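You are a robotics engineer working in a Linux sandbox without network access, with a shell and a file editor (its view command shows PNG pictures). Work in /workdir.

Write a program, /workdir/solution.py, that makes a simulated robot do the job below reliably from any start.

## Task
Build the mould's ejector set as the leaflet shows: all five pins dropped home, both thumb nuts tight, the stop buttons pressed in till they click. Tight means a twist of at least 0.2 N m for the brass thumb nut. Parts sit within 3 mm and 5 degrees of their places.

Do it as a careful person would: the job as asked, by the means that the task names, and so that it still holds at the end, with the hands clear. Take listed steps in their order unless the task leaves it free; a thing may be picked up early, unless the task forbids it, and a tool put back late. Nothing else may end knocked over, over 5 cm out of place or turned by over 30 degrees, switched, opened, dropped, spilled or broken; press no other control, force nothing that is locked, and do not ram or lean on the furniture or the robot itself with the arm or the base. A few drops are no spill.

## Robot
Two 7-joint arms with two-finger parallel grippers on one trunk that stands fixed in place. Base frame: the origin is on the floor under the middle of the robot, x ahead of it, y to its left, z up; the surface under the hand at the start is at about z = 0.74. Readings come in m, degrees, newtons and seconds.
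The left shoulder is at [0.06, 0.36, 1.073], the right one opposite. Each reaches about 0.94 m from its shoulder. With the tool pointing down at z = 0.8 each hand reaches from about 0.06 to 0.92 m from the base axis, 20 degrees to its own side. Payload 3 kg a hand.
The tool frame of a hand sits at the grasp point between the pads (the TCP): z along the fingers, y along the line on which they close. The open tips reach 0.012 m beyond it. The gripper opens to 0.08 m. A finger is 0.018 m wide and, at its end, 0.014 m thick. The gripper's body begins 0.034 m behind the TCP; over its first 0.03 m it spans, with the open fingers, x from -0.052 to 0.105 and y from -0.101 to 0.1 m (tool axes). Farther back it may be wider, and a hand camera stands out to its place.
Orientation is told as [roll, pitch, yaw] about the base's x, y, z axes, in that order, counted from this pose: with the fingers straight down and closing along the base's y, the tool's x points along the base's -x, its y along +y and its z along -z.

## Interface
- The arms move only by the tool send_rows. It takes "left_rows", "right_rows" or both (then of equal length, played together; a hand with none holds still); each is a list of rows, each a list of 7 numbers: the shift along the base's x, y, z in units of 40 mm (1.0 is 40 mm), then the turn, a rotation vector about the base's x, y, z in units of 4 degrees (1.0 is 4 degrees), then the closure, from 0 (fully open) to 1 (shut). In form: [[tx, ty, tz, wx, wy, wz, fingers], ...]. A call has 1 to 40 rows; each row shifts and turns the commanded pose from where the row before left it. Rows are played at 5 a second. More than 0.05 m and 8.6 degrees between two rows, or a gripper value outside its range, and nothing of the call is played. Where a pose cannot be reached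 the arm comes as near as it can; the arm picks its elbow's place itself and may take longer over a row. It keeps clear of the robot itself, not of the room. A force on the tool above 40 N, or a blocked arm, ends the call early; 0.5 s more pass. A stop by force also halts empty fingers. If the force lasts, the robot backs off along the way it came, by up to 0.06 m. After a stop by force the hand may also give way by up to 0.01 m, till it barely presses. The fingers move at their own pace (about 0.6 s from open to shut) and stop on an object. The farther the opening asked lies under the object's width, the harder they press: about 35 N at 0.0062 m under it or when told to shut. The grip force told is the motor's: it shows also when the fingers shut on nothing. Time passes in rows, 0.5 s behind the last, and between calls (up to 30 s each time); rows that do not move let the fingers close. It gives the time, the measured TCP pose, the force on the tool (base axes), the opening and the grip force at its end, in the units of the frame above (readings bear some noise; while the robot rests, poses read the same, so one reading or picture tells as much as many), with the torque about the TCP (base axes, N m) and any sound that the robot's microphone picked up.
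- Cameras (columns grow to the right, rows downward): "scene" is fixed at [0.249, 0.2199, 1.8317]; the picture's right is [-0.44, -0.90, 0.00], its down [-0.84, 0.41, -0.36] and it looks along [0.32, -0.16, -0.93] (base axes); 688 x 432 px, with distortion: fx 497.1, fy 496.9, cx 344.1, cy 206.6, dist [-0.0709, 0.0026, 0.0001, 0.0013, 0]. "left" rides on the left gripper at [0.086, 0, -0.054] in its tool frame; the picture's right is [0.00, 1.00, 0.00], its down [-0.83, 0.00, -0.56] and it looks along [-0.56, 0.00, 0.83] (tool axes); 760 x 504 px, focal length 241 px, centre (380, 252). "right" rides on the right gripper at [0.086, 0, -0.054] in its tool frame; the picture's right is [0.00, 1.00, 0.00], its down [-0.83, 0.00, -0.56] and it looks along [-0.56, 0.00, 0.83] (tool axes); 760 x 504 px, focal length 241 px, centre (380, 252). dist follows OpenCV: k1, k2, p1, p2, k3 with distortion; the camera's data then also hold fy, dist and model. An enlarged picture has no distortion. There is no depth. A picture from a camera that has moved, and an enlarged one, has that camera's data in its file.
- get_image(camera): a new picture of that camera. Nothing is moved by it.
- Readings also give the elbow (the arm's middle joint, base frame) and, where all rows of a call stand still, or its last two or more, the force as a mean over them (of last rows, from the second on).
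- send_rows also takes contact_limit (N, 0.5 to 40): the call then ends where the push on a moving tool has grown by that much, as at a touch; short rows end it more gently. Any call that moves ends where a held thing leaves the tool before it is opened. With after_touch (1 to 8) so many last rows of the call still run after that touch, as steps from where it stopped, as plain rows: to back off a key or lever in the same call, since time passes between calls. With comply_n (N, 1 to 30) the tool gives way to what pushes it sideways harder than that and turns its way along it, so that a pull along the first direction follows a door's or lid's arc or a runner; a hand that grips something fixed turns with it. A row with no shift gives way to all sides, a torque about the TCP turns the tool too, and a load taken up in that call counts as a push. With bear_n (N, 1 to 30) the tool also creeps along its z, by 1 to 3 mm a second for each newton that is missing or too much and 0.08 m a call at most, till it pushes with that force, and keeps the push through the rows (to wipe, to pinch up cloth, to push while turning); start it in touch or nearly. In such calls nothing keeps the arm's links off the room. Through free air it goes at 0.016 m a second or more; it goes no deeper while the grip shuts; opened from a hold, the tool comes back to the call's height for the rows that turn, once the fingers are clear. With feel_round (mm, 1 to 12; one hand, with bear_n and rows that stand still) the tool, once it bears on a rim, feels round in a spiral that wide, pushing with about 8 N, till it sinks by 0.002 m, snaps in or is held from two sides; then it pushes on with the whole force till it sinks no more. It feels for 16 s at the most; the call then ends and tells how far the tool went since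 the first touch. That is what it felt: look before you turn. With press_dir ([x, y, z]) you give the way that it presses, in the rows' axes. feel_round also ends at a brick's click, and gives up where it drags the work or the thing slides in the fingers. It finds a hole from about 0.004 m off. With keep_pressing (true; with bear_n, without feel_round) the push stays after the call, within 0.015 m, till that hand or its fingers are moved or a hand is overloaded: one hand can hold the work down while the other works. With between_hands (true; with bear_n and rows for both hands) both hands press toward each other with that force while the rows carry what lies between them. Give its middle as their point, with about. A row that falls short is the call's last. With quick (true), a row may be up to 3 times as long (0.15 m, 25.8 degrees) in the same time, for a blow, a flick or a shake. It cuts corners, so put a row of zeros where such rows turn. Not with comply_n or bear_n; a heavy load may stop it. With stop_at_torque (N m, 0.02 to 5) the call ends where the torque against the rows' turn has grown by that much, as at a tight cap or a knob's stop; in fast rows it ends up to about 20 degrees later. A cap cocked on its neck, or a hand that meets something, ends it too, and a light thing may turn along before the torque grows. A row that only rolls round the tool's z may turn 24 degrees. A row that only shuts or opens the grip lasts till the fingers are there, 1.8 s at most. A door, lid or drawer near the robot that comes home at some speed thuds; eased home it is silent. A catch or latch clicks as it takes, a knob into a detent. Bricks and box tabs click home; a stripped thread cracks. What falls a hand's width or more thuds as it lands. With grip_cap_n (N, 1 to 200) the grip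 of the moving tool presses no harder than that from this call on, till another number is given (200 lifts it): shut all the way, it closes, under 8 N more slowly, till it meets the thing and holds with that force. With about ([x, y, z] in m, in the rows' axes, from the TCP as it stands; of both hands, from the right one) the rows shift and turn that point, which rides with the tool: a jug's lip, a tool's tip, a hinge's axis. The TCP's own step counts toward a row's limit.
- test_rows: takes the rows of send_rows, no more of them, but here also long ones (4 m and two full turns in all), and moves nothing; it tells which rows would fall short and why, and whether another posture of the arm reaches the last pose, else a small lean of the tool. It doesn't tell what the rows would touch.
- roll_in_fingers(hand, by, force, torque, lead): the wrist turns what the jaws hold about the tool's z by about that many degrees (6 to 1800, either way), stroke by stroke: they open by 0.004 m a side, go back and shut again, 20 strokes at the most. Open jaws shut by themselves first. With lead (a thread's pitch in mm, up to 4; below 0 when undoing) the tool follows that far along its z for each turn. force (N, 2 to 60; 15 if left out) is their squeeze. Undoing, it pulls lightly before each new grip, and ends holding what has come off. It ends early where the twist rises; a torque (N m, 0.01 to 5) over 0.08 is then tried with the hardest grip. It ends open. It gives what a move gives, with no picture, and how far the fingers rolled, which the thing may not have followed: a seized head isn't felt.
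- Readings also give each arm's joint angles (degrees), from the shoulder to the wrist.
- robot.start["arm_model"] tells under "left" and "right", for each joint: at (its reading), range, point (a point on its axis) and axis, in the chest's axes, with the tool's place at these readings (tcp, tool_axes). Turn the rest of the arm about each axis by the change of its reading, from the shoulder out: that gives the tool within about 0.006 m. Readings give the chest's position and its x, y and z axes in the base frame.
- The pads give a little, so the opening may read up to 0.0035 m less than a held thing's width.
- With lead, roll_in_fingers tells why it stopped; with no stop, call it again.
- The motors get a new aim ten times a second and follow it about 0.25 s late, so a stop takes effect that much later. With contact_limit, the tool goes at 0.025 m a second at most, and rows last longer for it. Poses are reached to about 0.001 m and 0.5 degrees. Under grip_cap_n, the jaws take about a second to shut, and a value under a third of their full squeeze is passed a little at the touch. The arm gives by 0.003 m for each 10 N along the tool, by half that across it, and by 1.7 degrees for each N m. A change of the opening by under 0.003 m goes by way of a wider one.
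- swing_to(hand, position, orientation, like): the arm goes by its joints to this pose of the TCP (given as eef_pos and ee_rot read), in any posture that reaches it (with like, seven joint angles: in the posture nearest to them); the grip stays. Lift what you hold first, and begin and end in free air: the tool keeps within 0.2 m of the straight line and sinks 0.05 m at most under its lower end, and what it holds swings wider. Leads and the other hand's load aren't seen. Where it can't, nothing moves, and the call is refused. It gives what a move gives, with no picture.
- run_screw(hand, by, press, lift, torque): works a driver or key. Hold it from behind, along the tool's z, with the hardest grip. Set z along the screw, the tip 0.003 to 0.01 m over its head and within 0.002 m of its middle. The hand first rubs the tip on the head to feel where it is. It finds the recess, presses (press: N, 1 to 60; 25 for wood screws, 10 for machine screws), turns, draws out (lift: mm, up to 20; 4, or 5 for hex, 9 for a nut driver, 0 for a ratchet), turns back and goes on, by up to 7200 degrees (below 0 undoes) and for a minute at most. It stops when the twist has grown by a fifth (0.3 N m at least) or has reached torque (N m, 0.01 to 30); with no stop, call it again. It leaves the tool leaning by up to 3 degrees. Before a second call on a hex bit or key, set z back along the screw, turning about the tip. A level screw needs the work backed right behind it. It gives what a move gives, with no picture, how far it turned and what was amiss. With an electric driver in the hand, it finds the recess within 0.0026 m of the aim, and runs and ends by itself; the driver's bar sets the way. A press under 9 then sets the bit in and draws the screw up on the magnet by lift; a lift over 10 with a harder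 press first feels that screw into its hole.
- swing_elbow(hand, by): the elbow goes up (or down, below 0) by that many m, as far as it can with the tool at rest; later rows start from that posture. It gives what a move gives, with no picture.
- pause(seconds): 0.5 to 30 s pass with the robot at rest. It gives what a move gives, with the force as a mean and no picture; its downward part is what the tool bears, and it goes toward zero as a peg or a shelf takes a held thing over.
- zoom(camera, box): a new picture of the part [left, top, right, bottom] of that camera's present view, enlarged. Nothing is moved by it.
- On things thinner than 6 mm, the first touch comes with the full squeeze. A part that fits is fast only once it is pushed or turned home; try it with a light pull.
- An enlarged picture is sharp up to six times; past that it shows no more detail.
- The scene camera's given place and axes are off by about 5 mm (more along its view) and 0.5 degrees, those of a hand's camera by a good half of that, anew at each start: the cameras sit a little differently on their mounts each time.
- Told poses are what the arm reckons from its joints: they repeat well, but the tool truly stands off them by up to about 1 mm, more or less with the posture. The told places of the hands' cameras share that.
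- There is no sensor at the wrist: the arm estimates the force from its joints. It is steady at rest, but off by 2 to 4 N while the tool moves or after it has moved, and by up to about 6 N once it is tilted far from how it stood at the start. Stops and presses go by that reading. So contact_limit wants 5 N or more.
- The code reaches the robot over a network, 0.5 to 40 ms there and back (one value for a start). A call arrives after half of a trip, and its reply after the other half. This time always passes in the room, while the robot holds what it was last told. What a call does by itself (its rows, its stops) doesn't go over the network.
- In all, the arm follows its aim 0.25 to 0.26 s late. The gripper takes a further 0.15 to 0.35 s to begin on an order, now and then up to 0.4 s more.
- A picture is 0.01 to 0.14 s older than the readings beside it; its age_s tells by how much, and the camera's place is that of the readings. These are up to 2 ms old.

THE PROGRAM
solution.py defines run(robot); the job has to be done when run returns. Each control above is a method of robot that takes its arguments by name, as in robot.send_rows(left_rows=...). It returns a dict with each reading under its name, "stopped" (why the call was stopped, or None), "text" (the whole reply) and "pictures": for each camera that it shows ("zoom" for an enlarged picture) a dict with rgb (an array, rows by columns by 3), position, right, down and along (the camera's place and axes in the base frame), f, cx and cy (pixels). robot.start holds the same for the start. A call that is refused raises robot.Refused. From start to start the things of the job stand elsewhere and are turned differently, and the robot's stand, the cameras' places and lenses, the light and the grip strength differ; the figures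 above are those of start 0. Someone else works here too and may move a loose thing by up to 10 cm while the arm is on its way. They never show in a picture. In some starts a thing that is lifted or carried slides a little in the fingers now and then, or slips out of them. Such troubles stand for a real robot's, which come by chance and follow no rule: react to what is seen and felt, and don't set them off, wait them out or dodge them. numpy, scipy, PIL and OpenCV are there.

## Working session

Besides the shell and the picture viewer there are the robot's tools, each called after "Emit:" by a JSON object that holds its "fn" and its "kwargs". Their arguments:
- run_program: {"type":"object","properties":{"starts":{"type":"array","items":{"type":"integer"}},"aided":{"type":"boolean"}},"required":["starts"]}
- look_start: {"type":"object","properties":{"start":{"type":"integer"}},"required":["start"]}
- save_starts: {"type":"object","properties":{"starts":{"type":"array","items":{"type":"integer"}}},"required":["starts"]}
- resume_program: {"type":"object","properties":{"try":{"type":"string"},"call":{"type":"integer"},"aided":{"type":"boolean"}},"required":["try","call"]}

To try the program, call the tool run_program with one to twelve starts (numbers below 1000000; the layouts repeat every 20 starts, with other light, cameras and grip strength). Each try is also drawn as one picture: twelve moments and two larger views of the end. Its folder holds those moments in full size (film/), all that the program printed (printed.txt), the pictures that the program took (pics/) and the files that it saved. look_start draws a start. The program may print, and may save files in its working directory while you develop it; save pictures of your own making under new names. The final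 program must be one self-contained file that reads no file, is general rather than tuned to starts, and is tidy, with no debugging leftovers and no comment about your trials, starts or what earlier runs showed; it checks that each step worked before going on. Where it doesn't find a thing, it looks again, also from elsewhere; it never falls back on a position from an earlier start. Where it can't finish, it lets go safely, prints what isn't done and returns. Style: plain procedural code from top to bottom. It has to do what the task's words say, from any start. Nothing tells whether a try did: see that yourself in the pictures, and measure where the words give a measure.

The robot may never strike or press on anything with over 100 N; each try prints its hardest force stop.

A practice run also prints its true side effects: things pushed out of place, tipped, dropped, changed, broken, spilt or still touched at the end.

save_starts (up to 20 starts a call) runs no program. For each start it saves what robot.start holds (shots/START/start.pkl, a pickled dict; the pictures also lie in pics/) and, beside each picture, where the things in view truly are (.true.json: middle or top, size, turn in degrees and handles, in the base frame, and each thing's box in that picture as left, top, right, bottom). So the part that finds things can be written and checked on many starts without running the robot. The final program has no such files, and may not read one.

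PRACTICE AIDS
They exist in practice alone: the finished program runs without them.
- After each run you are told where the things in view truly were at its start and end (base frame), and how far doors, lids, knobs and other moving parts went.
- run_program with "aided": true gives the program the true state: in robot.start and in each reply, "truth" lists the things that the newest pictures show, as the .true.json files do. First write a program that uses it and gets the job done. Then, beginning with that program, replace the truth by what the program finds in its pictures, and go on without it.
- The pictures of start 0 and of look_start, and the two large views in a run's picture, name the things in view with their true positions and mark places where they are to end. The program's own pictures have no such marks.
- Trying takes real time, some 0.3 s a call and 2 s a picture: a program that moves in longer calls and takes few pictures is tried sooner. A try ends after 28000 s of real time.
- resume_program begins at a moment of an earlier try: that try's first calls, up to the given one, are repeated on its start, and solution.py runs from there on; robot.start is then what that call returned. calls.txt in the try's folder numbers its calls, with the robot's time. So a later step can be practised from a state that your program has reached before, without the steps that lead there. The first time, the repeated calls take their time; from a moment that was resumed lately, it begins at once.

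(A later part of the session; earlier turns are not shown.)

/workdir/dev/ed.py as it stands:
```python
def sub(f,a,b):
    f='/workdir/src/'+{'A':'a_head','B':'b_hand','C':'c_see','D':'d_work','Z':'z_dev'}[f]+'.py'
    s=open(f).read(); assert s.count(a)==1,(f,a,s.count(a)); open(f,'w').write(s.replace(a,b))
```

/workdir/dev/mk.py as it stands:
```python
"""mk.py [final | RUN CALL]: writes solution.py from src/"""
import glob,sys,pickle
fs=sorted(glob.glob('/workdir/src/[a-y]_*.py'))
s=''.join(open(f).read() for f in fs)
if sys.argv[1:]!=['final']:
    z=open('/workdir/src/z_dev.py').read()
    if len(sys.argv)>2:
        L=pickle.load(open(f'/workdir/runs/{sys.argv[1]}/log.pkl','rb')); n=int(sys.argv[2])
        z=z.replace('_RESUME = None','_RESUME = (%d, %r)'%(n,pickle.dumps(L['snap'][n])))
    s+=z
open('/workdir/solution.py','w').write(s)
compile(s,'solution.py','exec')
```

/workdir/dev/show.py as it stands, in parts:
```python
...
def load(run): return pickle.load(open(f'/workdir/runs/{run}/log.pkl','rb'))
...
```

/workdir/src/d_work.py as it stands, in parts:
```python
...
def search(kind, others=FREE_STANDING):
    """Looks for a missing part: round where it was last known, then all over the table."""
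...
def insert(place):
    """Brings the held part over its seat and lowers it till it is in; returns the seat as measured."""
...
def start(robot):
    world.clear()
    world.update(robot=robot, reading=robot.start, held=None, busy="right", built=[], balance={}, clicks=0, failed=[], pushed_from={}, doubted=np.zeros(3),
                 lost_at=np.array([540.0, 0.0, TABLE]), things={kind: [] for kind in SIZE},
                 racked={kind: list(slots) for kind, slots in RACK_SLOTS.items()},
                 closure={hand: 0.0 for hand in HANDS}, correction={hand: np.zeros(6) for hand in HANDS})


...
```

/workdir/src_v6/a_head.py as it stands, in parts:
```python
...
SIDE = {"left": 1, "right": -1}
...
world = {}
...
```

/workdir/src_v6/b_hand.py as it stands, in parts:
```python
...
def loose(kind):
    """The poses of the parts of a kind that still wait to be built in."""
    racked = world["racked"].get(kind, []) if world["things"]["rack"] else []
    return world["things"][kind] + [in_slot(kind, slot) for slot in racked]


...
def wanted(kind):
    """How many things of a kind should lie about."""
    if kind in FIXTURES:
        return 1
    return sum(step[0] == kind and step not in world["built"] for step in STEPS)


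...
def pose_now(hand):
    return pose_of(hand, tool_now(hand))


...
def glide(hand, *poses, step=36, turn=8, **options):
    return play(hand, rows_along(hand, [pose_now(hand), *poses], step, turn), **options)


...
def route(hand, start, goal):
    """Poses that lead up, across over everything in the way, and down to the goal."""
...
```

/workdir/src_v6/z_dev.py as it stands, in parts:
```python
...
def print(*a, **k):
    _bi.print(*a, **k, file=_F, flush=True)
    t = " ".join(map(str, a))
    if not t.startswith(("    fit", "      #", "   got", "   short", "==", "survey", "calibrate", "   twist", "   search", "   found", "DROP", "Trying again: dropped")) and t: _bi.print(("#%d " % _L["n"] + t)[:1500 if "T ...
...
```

```bash
cd /workdir && cat > dev/t42.py <<'E'
import pickle,glob,sys,numpy as np
np.set_printoptions(precision=0,suppress=True,linewidth=200)
L=pickle.load(open('runs/'+sys.argv[1]+'/log.pkl','rb')); h=sys.argv[2]
last=None
for e in L['log']:
    if e[0]=='call' and 'left_elbow' in e[4]:
        J=np.array(e[4][h+'_joint angles'])
        if last is None or abs(J-last)[:3].max()>14:
            print(e[1],1000*np.array(e[4][h+'_eef_pos']),np.array(e[4][h+'_ee_rot']),J,1000*np.array(e[4][h+'_elbow'])); last=J
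E
python3 dev/t42.py 042_start75 right | tail -32; echo; python3 dev/t42.py 042_start78 left | tail -42
```

```text
196 [437.  92. 941.] [ 0. -0.  5.] [ 164.  -47. -105.  114.  -52.   63.   78.] [ 317. -351. 1275.]
204 [436.  94. 871.] [-0.  0.  5.] [ 164.  -66. -102.  113.  -72.   71.   86.] [ 367. -365. 1183.]
208 [ 431. -520. 1080.] [0. 0. 0.] [ 66. -83. -60. 137. -62. 105.  28.] [   2. -671. 1152.]
229 [ 555. -310.  955.] [ 0.  0. 70.] [103. -80. -81. 129. -77.  91. -16.] [ 211. -642. 1139.]
232 [ 555. -309.  785.] [ 0.  0. 70.] [ 107.  -83. -103.  129.  -93.   76.  -15.] [ 227. -640. 1092.]
239 [463.  89. 908.] [-0. -0. 65.] [161. -75. -93. 109. -77.  82.  24.] [ 377. -380. 1150.]
305 [384. -14. 954.] [-0. -0. 90.] [139. -72. -82. 135. -72.  82.   4.] [ 338. -492. 1183.]
308 [385. -14. 786.] [  0. -24.  90.] [ 133.  -84. -111.  140. -104.   48.    4.] [ 331. -542. 1077.]
320 [410.  94. 934.] [  0. -24. 125.] [150. -80. -91. 121. -68.  64. -38.] [ 372. -442. 1123.]
334 [409.  96. 889.] [  0.  -0. -26.] [ 164.  -60. -102.  117.  -67.   67.  119.] [ 353. -362. 1217.]
335 [411.  95. 889.] [  -0.   -0. -130.] [ 161.  -79.  -93.  116.  -81.   83. -134.] [ 381. -382. 1131.]
338 [409.  95. 888.] [  0.   0. -27.] [ 164.  -58. -103.  118.  -65.   65.  119.] [ 349. -360. 1224.]
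339 [410.  94. 888.] [   0.    0. -130.] [ 161.  -78.  -93.  116.  -81.   82. -134.] [ 380. -383. 1135.]
342 [409.  95. 888.] [  0.   0. -27.] [ 164.  -59. -103.  117.  -66.   65.  119.] [ 351. -362. 1221.]
343 [410.  94. 888.] [   0.    0. -130.] [ 161.  -78.  -93.  116.  -81.   82. -134.] [ 380. -383. 1134.]
348 [409.  95. 888.] [  0.   0. -28.] [ 164.  -59. -103.  117.  -66.   65.  119.] [ 351. -361. 1221.]
349 [410.  94. 888.] [   0.    0. -130.] [ 161.  -78.  -93.  116.  -81.   82. -134.] [ 380. -383. 1134.]
353 [409.  95. 886.] [  0.   0. -27.] [ 164.  -60. -103.  117.  -66.   66.  119.] [ 353. -362. 1217.]
354 [410.  93. 887.] [   0.    0. -130.] [ 161.  -78.  -93.  116.  -81.   82. -134.] [ 380. -383. 1134.]
357 [408.  96. 886.] [  0.   0. -26.] [ 164.  -60. -103.  117.  -67.   66.  119.] [ 354. -361. 1215.]
358 [411.  94. 885.] [   0.    0. -130.] [ 161.  -79.  -93.  116.  -81.   82. -134.] [ 381. -383. 1131.]
361 [409.  95. 885.] [  0.   0. -26.] [ 164.  -60. -103.  117.  -67.   67.  119.] [ 355. -362. 1213.]
362 [410.  94. 885.] [   0.    0. -130.] [ 161.  -79.  -93.  116.  -81.   82. -133.] [ 381. -382. 1131.]
364 [409.  95. 884.] [  0.   0. -26.] [ 164.  -60. -103.  117.  -67.   66.  119.] [ 354. -362. 1215.]
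365 [410.  93. 884.] [   0.    0. -130.] [ 161.  -78.  -93.  116.  -81.   82. -134.] [ 380. -383. 1133.]
389 [410.  95. 883.] [  0.   0. -26.] [ 164.  -60. -103.  117.  -67.   67.  119.] [ 355. -362. 1213.]
393 [ 520. -168.  955.] [  0.   0. -30.] [118. -59. -86. 131. -64.  73.  95.] [ 257. -560. 1240.]
396 [ 519. -168.  819.] [ -0.   0. -30.] [ 126.  -64. -106.  131.  -78.   62.  100.] [ 297. -549. 1193.]
405 [508.  71. 903.] [  0.  -0. 105.] [160. -73. -96. 106. -75.  80. -22.] [ 374. -386. 1158.]
417 [ 529. -223.  954.] [  0.  -0. 100.] [111. -73. -83. 132. -72.  84. -37.] [ 245. -609. 1176.]
420 [ 528. -222.  819.] [  0.  -0. 100.] [ 115.  -77. -100.  132.  -87.   74.  -34.] [ 266. -607. 1128.]
441 [ 430. -520. 1080.] [-0.  0.  0.] [ 58. -70. -60. 138. -55.  93.  22.] [ -29. -638. 1220.]

6 [ 430.  520. 1080.] [-0. -0.  0.] [ -4. -27. -18. 144.  -8.  63. -16.] [ -15.  379. 1390.]
12 [ 529.  -84. 1014.] [  0.   0. -94.] [ 34.  20.  11. 101.  -5.  60. -48.] [ 205.  245. 1342.]
20 [ 429.  521. 1079.] [0. 0. 0.] [ 11. -30. -32. 143. -17.  64.  -9.] [ -30.  421. 1381.]
76 [522. 208. 955.] [  0.  -0. -95.] [ 45.  -1. -27. 138.  -0.  42. -76.] [ 135.  337. 1390.]
79 [518. 198. 805.] [ -0.   0. -95.] [ 42.  21. -20. 139.  20.  22. -89.] [ 218.  255. 1339.]
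86 [ 430. -136.  943.] [  -0.   -0. -100.] [ 67.  21. -15. 111.   7.  49. -51.] [ 152.  195. 1339.]
100 [ 430.  519. 1080.] [ 0.  0. -0.] [ 21. -34. -40. 143. -23.  67.  -4.] [ -38.  456. 1370.]
208 [504. 400. 955.] [ 0. -0. 33.] [ 28.  -8. -33. 146.  -7.  41.  33.] [ 100.  390. 1396.]
211 [503. 398. 782.] [-0.  0. 32.] [ 22.  22. -21. 145.  30.  17.   5.] [ 247.  317. 1337.]
213 [569. 442. 956.] [ 0.  0. 33.] [ 28.   5. -37. 132.   4.  44.  21.] [ 164.  361. 1383.]
216 [569. 444. 781.] [ 0. -0. 35.] [ 18.  30. -24. 131.  30.  24.   4.] [ 282.  322. 1310.]
223 [483. -12. 940.] [ -0.  -0. -10.] [ 57.  13. -16. 124.   5.  44.  28.] [ 159.  249. 1364.]
232 [ 429.  520. 1081.] [ 0.  0. -0.] [ 25. -36. -43. 142. -26.  68.  -2.] [ -40.  469. 1364.]
305 [ 344. -299.  955.] [ -0.  -0. -10.] [66. 36.  1. 83. -1. 61. 57.] [ 163.  128. 1278.]
308 [ 345. -301.  786.] [  0.   0. -10.] [66. 52.  1. 82. -2. 46. 57.] [ 182.   86. 1202.]
319 [466. -85. 907.] [ -0.   0. -10.] [ 48.  21.  -1. 115.   1.  43.  37.] [ 189.  217. 1337.]
324 [465. -86. 889.] [ -0.   0. 136.] [  15.   28.   34.  115.  -22.   43. -162.] [ 248.  261. 1321.]
325 [466. -87. 889.] [ 0.  0. 40.] [ 56.  24.  -9. 115.   6.  42.  83.] [ 182.  200. 1330.]
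327 [465. -86. 888.] [ -0.   0. 135.] [  16.   27.   33.  115.  -22.   43. -163.] [ 247.  260. 1322.]
328 [466. -86. 888.] [-0.  0. 40.] [ 58.  24. -10. 116.   7.  41.  83.] [ 180.  198. 1330.]
330 [465. -86. 887.] [ -0.   0. 135.] [  15.   28.   34.  115.  -23.   43. -162.] [ 250.  262. 1320.]
331 [466. -86. 887.] [-0.  0. 40.] [ 58.  24. -11. 116.   7.  41.  83.] [ 179.  197. 1330.]
333 [466. -86. 886.] [ -0.   0. 135.] [  15.   28.   34.  115.  -23.   43. -162.] [ 250.  261. 1320.]
334 [466. -86. 885.] [-0.  0. 40.] [ 56.  24.  -9. 116.   6.  41.  83.] [ 182.  199. 1329.]
336 [465. -86. 885.] [ -0.   0. 135.] [  15.   28.   34.  115.  -23.   43. -162.] [ 250.  261. 1320.]
337 [466. -86. 885.] [ 0.  0. 40.] [ 57.  24. -10. 116.   6.  41.  83.] [ 182.  197. 1328.]
339 [465. -86. 884.] [ -0.   0. 135.] [  15.   28.   34.  115.  -23.   43. -162.] [ 250.  261. 1319.]
340 [467. -86. 883.] [-0.  0. 40.] [ 57.  24. -10. 116.   7.  41.  83.] [ 182.  196. 1328.]
344 [465. -86. 884.] [ -0.  -0. 135.] [  15.   28.   34.  115.  -23.   44. -162.] [ 251.  260. 1318.]
345 [465. -87. 884.] [-0. -0. 40.] [ 58.  24. -10. 116.   6.  40.  84.] [ 180.  196. 1328.]
347 [465. -86. 883.] [ -0.  -0. 135.] [  15.   28.   34.  115.  -23.   43. -162.] [ 251.  260. 1318.]
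348 [466. -87. 882.] [ 0. -0. 40.] [ 58.  24. -10. 116.   6.  41.  83.] [ 181.  194. 1327.]
353 [466. -87. 883.] [  0.  -0. -82.] [ 37.  24.  11. 116.  -7.  41. -29.] [ 213.  225. 1328.]
354 [466. -86. 883.] [-0.  0. 40.] [ 58.  24. -10. 116.   7.  40.  83.] [ 181.  196. 1328.]
374 [466. -87. 883.] [ -0.  -0. 135.] [  15.   29.   34.  115.  -23.   43. -162.] [ 252.  260. 1317.]
375 [466. -87. 881.] [-0.  0. 40.] [ 58.  24. -10. 116.   7.  40.  84.] [ 181.  195. 1327.]
396 [466. -87. 884.] [  0.   0. 135.] [  15.   28.   34.  115.  -23.   43. -162.] [ 251.  260. 1318.]
400 [ 429.  520. 1080.] [ 0.  0. -0.] [-41. -27.  16. 144.   8.  63. -30.] [  20.  294. 1390.]
444 [412.  57. 955.] [ 0. -0. -2.] [-30. -12.  72. 142.  17.  43.  27.] [  63.  271. 1387.]
447 [454.   2. 844.] [  -0.  -24. -100.] [-30.  45.  61. 135. -47.  21. -36.] [ 314.  426. 1267.]
453 [ 437.  -99. 1033.] [  -0.   -0. -100.] [-16.  30.  75. 110. -32.  66. -28.] [ 252.  332. 1336.]
455 [ 430.  521. 1080.] [ 0.  0. -0.] [-132.   55.  122.  140.  -45.   81.   14.] [ -46.  580. 1290.]
```

```bash
cd /workdir && python3 dev/t42.py 042_start75 right | head -22; echo; python3 dev/t42.py 040_start69 left | head -40; grep -n "==" runs/042_start75/detail.txt
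```

```text
1 [ 430. -520. 1080.] [0. 0. 0.] [ -6. -27. -16. 144.  -8.  63. -17.] [ -14. -374. 1391.]
7 [ 502. -100. 1140.] [ 0. 20. -0.] [ 14.   3.  14. 102.   8.  92.  26.] [ 149. -319. 1384.]
9 [ 622. -421. 1140.] [-0. 20. -0.] [-4. 15. -2. 86. -2. 99. -6.] [ 220. -374. 1358.]
11 [ 430. -520. 1080.] [0. 0. 0.] [-12. -26. -11. 143.  -5.  63. -19.] [  -8. -361. 1392.]
21 [ 345.   83. 1013.] [ 0. -0. 95.] [ 33.   0.  24. 127.   0.  52. -38.] [ 106. -290. 1389.]
23 [384. 149. 913.] [   0.   -0. -179.] [  29.   24.   30.  115.  -16.   46. -113.] [ 209. -230. 1333.]
25 [506.  67. 908.] [-0.  0. 85.] [ 33.  24.  12. 112.  -7.  45. -37.] [ 220. -236. 1329.]
27 [464. 160. 963.] [ 0.  0. -0.] [ 51.  25.   2. 100.  -1.  55.  53.] [ 191. -196. 1323.]
29 [ 372. -148.  954.] [-0. -0.  0.] [ 42. -19.  -9. 158.  -5.  41.  38.] [  49. -387. 1398.]
32 [ 377. -150.  801.] [0. 0. 0.] [ 42.  10.  -6. 158.   7.  11.  28.] [ 170. -275. 1369.]
34 [ 376. -150. 1020.] [-0.  0. 34.] [ 44. -26. -11. 153.  -6.  53.   5.] [  22. -419. 1392.]
36 [ 489. -312.  955.] [ 0. -0. 30.] [ 34. -11. -28. 148.  -7.  41. -18.] [  92. -385. 1397.]
39 [ 487. -310.  800.] [ 0. -0. 30.] [ 33.  17. -22. 149.  23.  16. -40.] [ 215. -296. 1353.]
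46 [505.  87. 906.] [ 0.  0. 35.] [ 59.  26. -14. 108.   9.  46.   4.] [ 188. -190. 1320.]
56 [ 458. -138.  955.] [ 0. -0. -0.] [ 55.  -6. -26. 144.  -4.  41.  32.] [ 112. -349. 1395.]
59 [ 457. -141.  800.] [ -0. -12.   0.] [ 54.  19. -21. 151.   5.   2.  30.] [ 188. -234. 1346.]
67 [366. 100. 907.] [  0. -12.   5.] [ 89.  14. -31. 132.  -5.  29.  59.] [ 106. -215. 1362.]
76 [ 429. -520. 1081.] [ 0. -0.  0.] [ 44. -51. -56. 141. -41.  78.  11.] [ -50. -559. 1307.]
168 [ 580. -230.  955.] [-0. -0. -0.] [ 125.  -20. -110.  127.  -26.   49.   32.] [ 201. -424. 1361.]
171 [ 580. -229.  864.] [0. 0. 0.] [ 137.  -31. -124.  128.  -40.   41.   41.] [ 256. -448. 1319.]
178 [397.  79. 941.] [ 0.  0. 55.] [ 164.  -32. -108.  123.  -40.   53.   24.] [ 265. -338. 1326.]
181 [395.  80. 871.] [-0.  0. 55.] [ 164.  -54. -107.  122.  -63.   60.   37.] [ 340. -359. 1241.]

1 [ 514.  120. 1073.] [0. 0. 0.] [ 22.  -6.   5. 125.   1.  61.  27.] [ 103.  334. 1396.]
2 [ 583.  120. 1139.] [ 0. 20. -0.] [19. 16.  3. 86.  7. 97. 22.] [ 213.  301. 1355.]
4 [ 622.  420. 1141.] [-0. 20. -0.] [ 2. 15. -8. 86. -0. 99. -7.] [ 221.  367. 1357.]
6 [ 430.  520. 1080.] [ 0. -0.  0.] [ -6. -27. -16. 144.  -8.  62. -16.] [ -14.  375. 1391.]
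12 [ 387.  -61. 1014.] [  -0.    0. -104.] [ 38.   1.  14. 126.  -0.  53. -51.] [ 117.  290. 1387.]
18 [338.  25. 963.] [ -0.  -0. -10.] [ 24. -11.  27. 148.   8.  42.  35.] [  55.  321. 1397.]
20 [ 429.  521. 1080.] [0. 0. 0.] [ -3. -27. -19. 143. -10.  63. -15.] [ -16.  383. 1390.]
77 [487. 156. 956.] [  0.  -0. -50.] [ 24.  -3.   2. 141.  -0.  42. -24.] [ 120.  331. 1393.]
80 [487. 156. 805.] [ -0.   0. -50.] [ 24.  19.   2. 142.  -1.  20. -24.] [ 224.  286. 1346.]
89 [353. -46. 942.] [ 0.  0. -4.] [ 43.   3.  12. 136.  -1.  42.  51.] [ 121.  281. 1384.]
103 [ 429.  520. 1080.] [ 0. -0. -0.] [ 11. -31. -32. 144. -17.  64.  -9.] [ -31.  422. 1381.]
409 [491. 502. 955.] [  0.   0. -13.] [ 20.  -8. -38. 144.  -7.  42. -26.] [  99.  400. 1395.]
412 [490. 503. 832.] [  0.   0. -13.] [ 17.  14. -32. 146.  20.  23. -45.] [ 213.  360. 1361.]
420 [456. 285. 905.] [  0.   0. -44.] [ 35.  -7. -25. 155.  -6.  32. -28.] [ 107.  370. 1396.]
421 [ 474.  396. 1020.] [  -0.   -0. -110.] [  36.  -24.  -40.  146.  -19.   55. -100.] [  31.  446. 1387.]
423 [439. 388. 955.] [  0.   0. -22.] [ 18. -20. -24. 157. -12.  42. -17.] [  36.  403. 1396.]
426 [435. 389. 788.] [  0. -24. -23.] [  80.  -55. -118.  154. -121.   27.   44.] [  85.  649. 1223.]
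428 [ 439.  386. 1019.] [   0.    0. -111.] [ 65. -58. -63. 149. -51.  76. -74.] [  22.  615. 1273.]
430 [441. 387. 955.] [  0.   0. -23.] [ 57. -37. -64. 154. -43.  53.   5.] [  34.  535. 1347.]
433 [435. 389. 788.] [  0. -24. -22.] [ 100.  -37. -129.  148. -134.    9.   72.] [ 163.  577. 1295.]
435 [ 442.  388. 1020.] [  -0.    0. -111.] [ 63. -55. -62. 148. -49.  74. -76.] [  19.  605. 1285.]
437 [440. 388. 954.] [  0.   0. -22.] [ 54. -34. -61. 155. -39.  50.   2.] [  34.  518. 1358.]
440 [435. 389. 788.] [  0. -24. -22.] [ 139.  -24. -156.  166.  -15.  -27.  -29.] [ 231.  463. 1332.]
442 [ 441.  388. 1021.] [   0.   -0. -111.] [ 59. -50. -59. 149. -45.  69. -80.] [  11.  581. 1308.]
444 [441. 387. 955.] [ -0.   0. -22.] [ 48. -29. -56. 155. -33.  48.  -2.] [  35.  491. 1371.]
447 [435. 390. 788.] [ -0. -24. -23.] [ 130.  -26. -145.  167.   -4.  -27.  -39.] [ 224.  482. 1328.]
449 [ 441.  387. 1021.] [   0.    0. -111.] [ 56. -46. -57. 150. -41.  66. -82.] [   6.  562. 1324.]
451 [441. 387. 954.] [ -0.   0. -23.] [ 44. -27. -51. 156. -29.  46.  -5.] [  36.  473. 1378.]
454 [434. 390. 789.] [  0. -24. -22.] [ 126.  -27. -138.  167.    5.  -27.  -46.] [ 221.  490. 1326.]
456 [ 440.  387. 1020.] [  -0.   -0. -111.] [ 53. -44. -55. 150. -38.  65. -85.] [   5.  548. 1335.]
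458 [440. 386. 955.] [ -0.   0. -22.] [ 40. -25. -46. 156. -26.  45.  -8.] [  35.  458. 1383.]
461 [435. 388. 789.] [  0. -24. -23.] [ 124.  -28. -135.  167.   10.  -27.  -50.] [ 220.  494. 1324.]
463 [ 439.  388. 1019.] [  -0.    0. -111.] [ 50. -41. -52. 151. -36.  63. -87.] [   1.  531. 1345.]
465 [441. 387. 954.] [ -0.   0. -22.] [ 36. -24. -43. 156. -23.  44.  -9.] [  36.  448. 1387.]
468 [434. 389. 788.] [  0. -24. -23.] [ 121.  -30. -132.  167.   13.  -28.  -54.] [ 217.  506. 1319.]
470 [ 440.  387. 1019.] [   0.    0. -111.] [ 48. -39. -50. 151. -34.  61. -88.] [   0.  521. 1351.]
472 [440. 386. 956.] [  0.   0. -23.] [ 33. -23. -39. 156. -21.  44. -11.] [  36.  438. 1389.]
475 [435. 390. 788.] [ -0. -24. -22.] [ 118.  -31. -129.  166.   18.  -27.  -59.] [ 215.  512. 1317.]
477 [ 441.  387. 1020.] [   0.   -0. -111.] [ 45. -37. -48. 151. -31.  60. -90.] [  -1.  507. 1358.]
479 [441. 388. 955.] [  0.   0. -22.] [ 31. -22. -38. 157. -20.  43. -12.] [  36.  433. 1390.]
7:== spring (70, 0, 813.0)  #28 t=51
22:== spring (-70, 0, 813.0)  #55 t=85
30:== red (0, 0, 843.0)  #75 t=109
40:== pin (40, 17, 767.0)  #100 t=140
50:== pin (40, -17, 767.0)  #122 t=166
60:== pin (-40, 17, 767.0)  #146 t=194
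70:== pin (-40, -17, 767.0)  #166 t=220
81:== sprue (0, 0, 767.0)  #184 t=246
92:== green (0, 0, 855.0)  #207 t=273
102:== nut (27, 0, 867.0)  #227 t=299
112:== nut (-27, 0, 867.0)  #304 t=431
122:== button (73, -16.5, 858.0)  #392 t=573
134:== button (-73, 16.5, 858.0)  #416 t=601
153:== rail (0, 55, 813.0)  #465 t=653
163:== rail (0, -55, 813.0)  #484 t=674
```

```bash
cd /workdir && cat > solution.py <<'E'
import numpy as np
def run(robot):
    r=robot.start
    def show(t,r): print(t, r["clock"], r["right_eef_pos"], r["right_ee_rot"], r["right_joint angles"], r["right_elbow"], r["stopped"], [l for l in r["text"].split("\n") if not l.startswith(("left","right_","chest","clock"))])
    show("start",r)
    r=robot.swing_to(hand="right",position=r["right_eef_pos"],orientation=r["right_ee_rot"],like=[10.7, -19.1, 8.3, 139.0, 3.1, 59.9, 17.0]); show("swing_to",r)
    r=robot.swing_elbow(hand="right",by=0.3); show("elbow",r)
E
head -3 runs/042_start75/calls.txt; sed -n 206,211p runs/042_start75/calls.txt | cut -c1-200
```

```text
1 2.6 s send_rows
2 4.5 s send_rows
3 4.5 s get_image
206 273.0 s send_rows
207 273.0 s zoom
208 277.5 s send_rows
209 279.6 s send_rows
210 279.6 s zoom
211 280.1 s test_rows
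```

Emit:
{"fn": "resume_program", "kwargs": {"try": "042_start75", "call": 208}}

```text
start 75: the program ran to its end; ended at 281 s after 2 calls; force stops 0; side effects: none; picture: runs/043_start75/film.png
truly, at the start (base frame, m): mould core plate middle [0.436, 0.093, 0.803], turned 175.0 degrees; ejector pin middle [0.554, -0.081, 0.79], turned -80.0 degrees; ejector pin middle [0.562, -0.13, 0.79], turned -80.0 degrees; ejector pin middle [0.571, -0.179, 0.79], turned -80.0 degrees; ejector pin middle [0.58, -0.229, 0.79], turned -80.0 degrees; bronze sprue pin middle [0.507, -0.104, 0.79], turned -80.0 degrees; die spring middle [0.376, -0.15, 0.755], turned 171.0 degrees; spacer rail middle [0.431, 0.487, 0.771], turned 138.0 degrees; die spring middle [0.487, -0.311, 0.755], turned -179.0 degrees; spacer rail middle [0.64, 0.398, 0.771], turned -38.0 degrees; red retainer plate middle [0.433, 0.249, 0.757], turned 11.0 degrees; green back plate middle [0.399, 0.345, 0.746], turned 5.0 degrees; brass thumb nut middle [0.385, -0.015, 0.747], turned 63.0 degrees; black stop button middle [0.518, -0.168, 0.78], turned -80.0 degrees; brass thumb nut middle [0.555, -0.31, 0.747], turned 63.0 degrees; black stop button middle [0.528, -0.223, 0.78], turned -80.0 degrees
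truly, at the end (base frame, m): mould core plate middle [0.436, 0.093, 0.803], turned 175.0 degrees; ejector pin middle [0.477, 0.107, 0.811], turned -95.0 degrees; ejector pin middle [0.474, 0.073, 0.811], turned -20.0 degrees; ejector pin middle [0.398, 0.114, 0.811], turned -73.0 degrees; ejector pin middle [0.394, 0.079, 0.811], turned -19.0 degrees; bronze sprue pin middle [0.436, 0.094, 0.811], turned -140.0 degrees; spacer rail middle [0.431, 0.487, 0.771], turned 138.0 degrees; spacer rail middle [0.64, 0.398, 0.771], turned -38.0 degrees; red retainer plate middle [0.436, 0.093, 0.86], turned -5.0 degrees; green back plate middle [0.399, 0.345, 0.746], turned 5.0 degrees; brass thumb nut middle [0.385, -0.015, 0.747], turned 63.0 degrees; black stop button middle [0.518, -0.168, 0.78], turned -80.0 degrees; brass thumb nut middle [0.555, -0.31, 0.747], turned 63.0 degrees; black stop button middle [0.528, -0.223, 0.78], turned -80.0 degrees
start 277.5 [0.4308, -0.5199, 1.0808] [0.1, 0.2, 0.4] [66.5, -83.1, -59.7, 136.6, -62.3, 105.0, 28.3] [0.0021, -0.671, 1.1519] None ["right joints allow a turn about the tool's z of: [130.0, -240.0]"]
swing_to 280.1 [0.4312, -0.5195, 1.0811] [0.2, 0.4, 0.3] [-1.5, -27.0, -20.0, 142.8, -9.9, 63.6, -15.3] [-0.0149, -0.3859, 1.39] None []
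elbow 281.0 [0.4304, -0.52, 1.0808] [0.2, 0.4, 0.3] [-1.5, -27.1, -20.0, 143.0, -10.0, 63.5, -15.2] [-0.0161, -0.386, 1.39] None ['right hand out of reach, approached as far as the arm can: row 1']
```

```bash
cd /workdir && python3 - <<'E'
import sys; sys.path.insert(0,'dev')
from ed import sub
sub('B','''def park(hand):
    goal = np.array([430, 520 * SIDE[hand], 1080, 0, 0, 0], float)
    glide(hand, *route(hand, pose_now(hand), goal))
''','''def wound(hand):
    """Whether the elbow has wandered far to one side, where the shoulder soon comes to its stop."""
    return abs(world["reading"][hand + "_joint angles"][2]) > 50


def park(hand):
    """Takes a hand to its rest at the side, and there brings a wound arm back to its first posture."""
    robot, goal = world["robot"], np.array([430, 520 * SIDE[hand], 1080, 0, 0, 0], float)
    with contextlib.suppress(robot.Refused):
        if glide(hand, *route(hand, pose_now(hand), goal)) and wound(hand):
            world["reading"] = robot.swing_to(hand=hand, position=(goal[:3] / 1000).tolist(), orientation=[0, 0, 0],
                                              like=list(robot.start[hand + "_joint angles"]))
''')
sub('A','import functools\n','import contextlib\nimport functools\n')
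sub('D','''    if len(loose(kind)) < wanted(kind):
        search(kind)
''','''    if wound(world["busy"]):
        park(world["busy"])
    if len(loose(kind)) < wanted(kind):
        search(kind)
''')
E
python3 dev/mk.py
```

```text
(no output)
```

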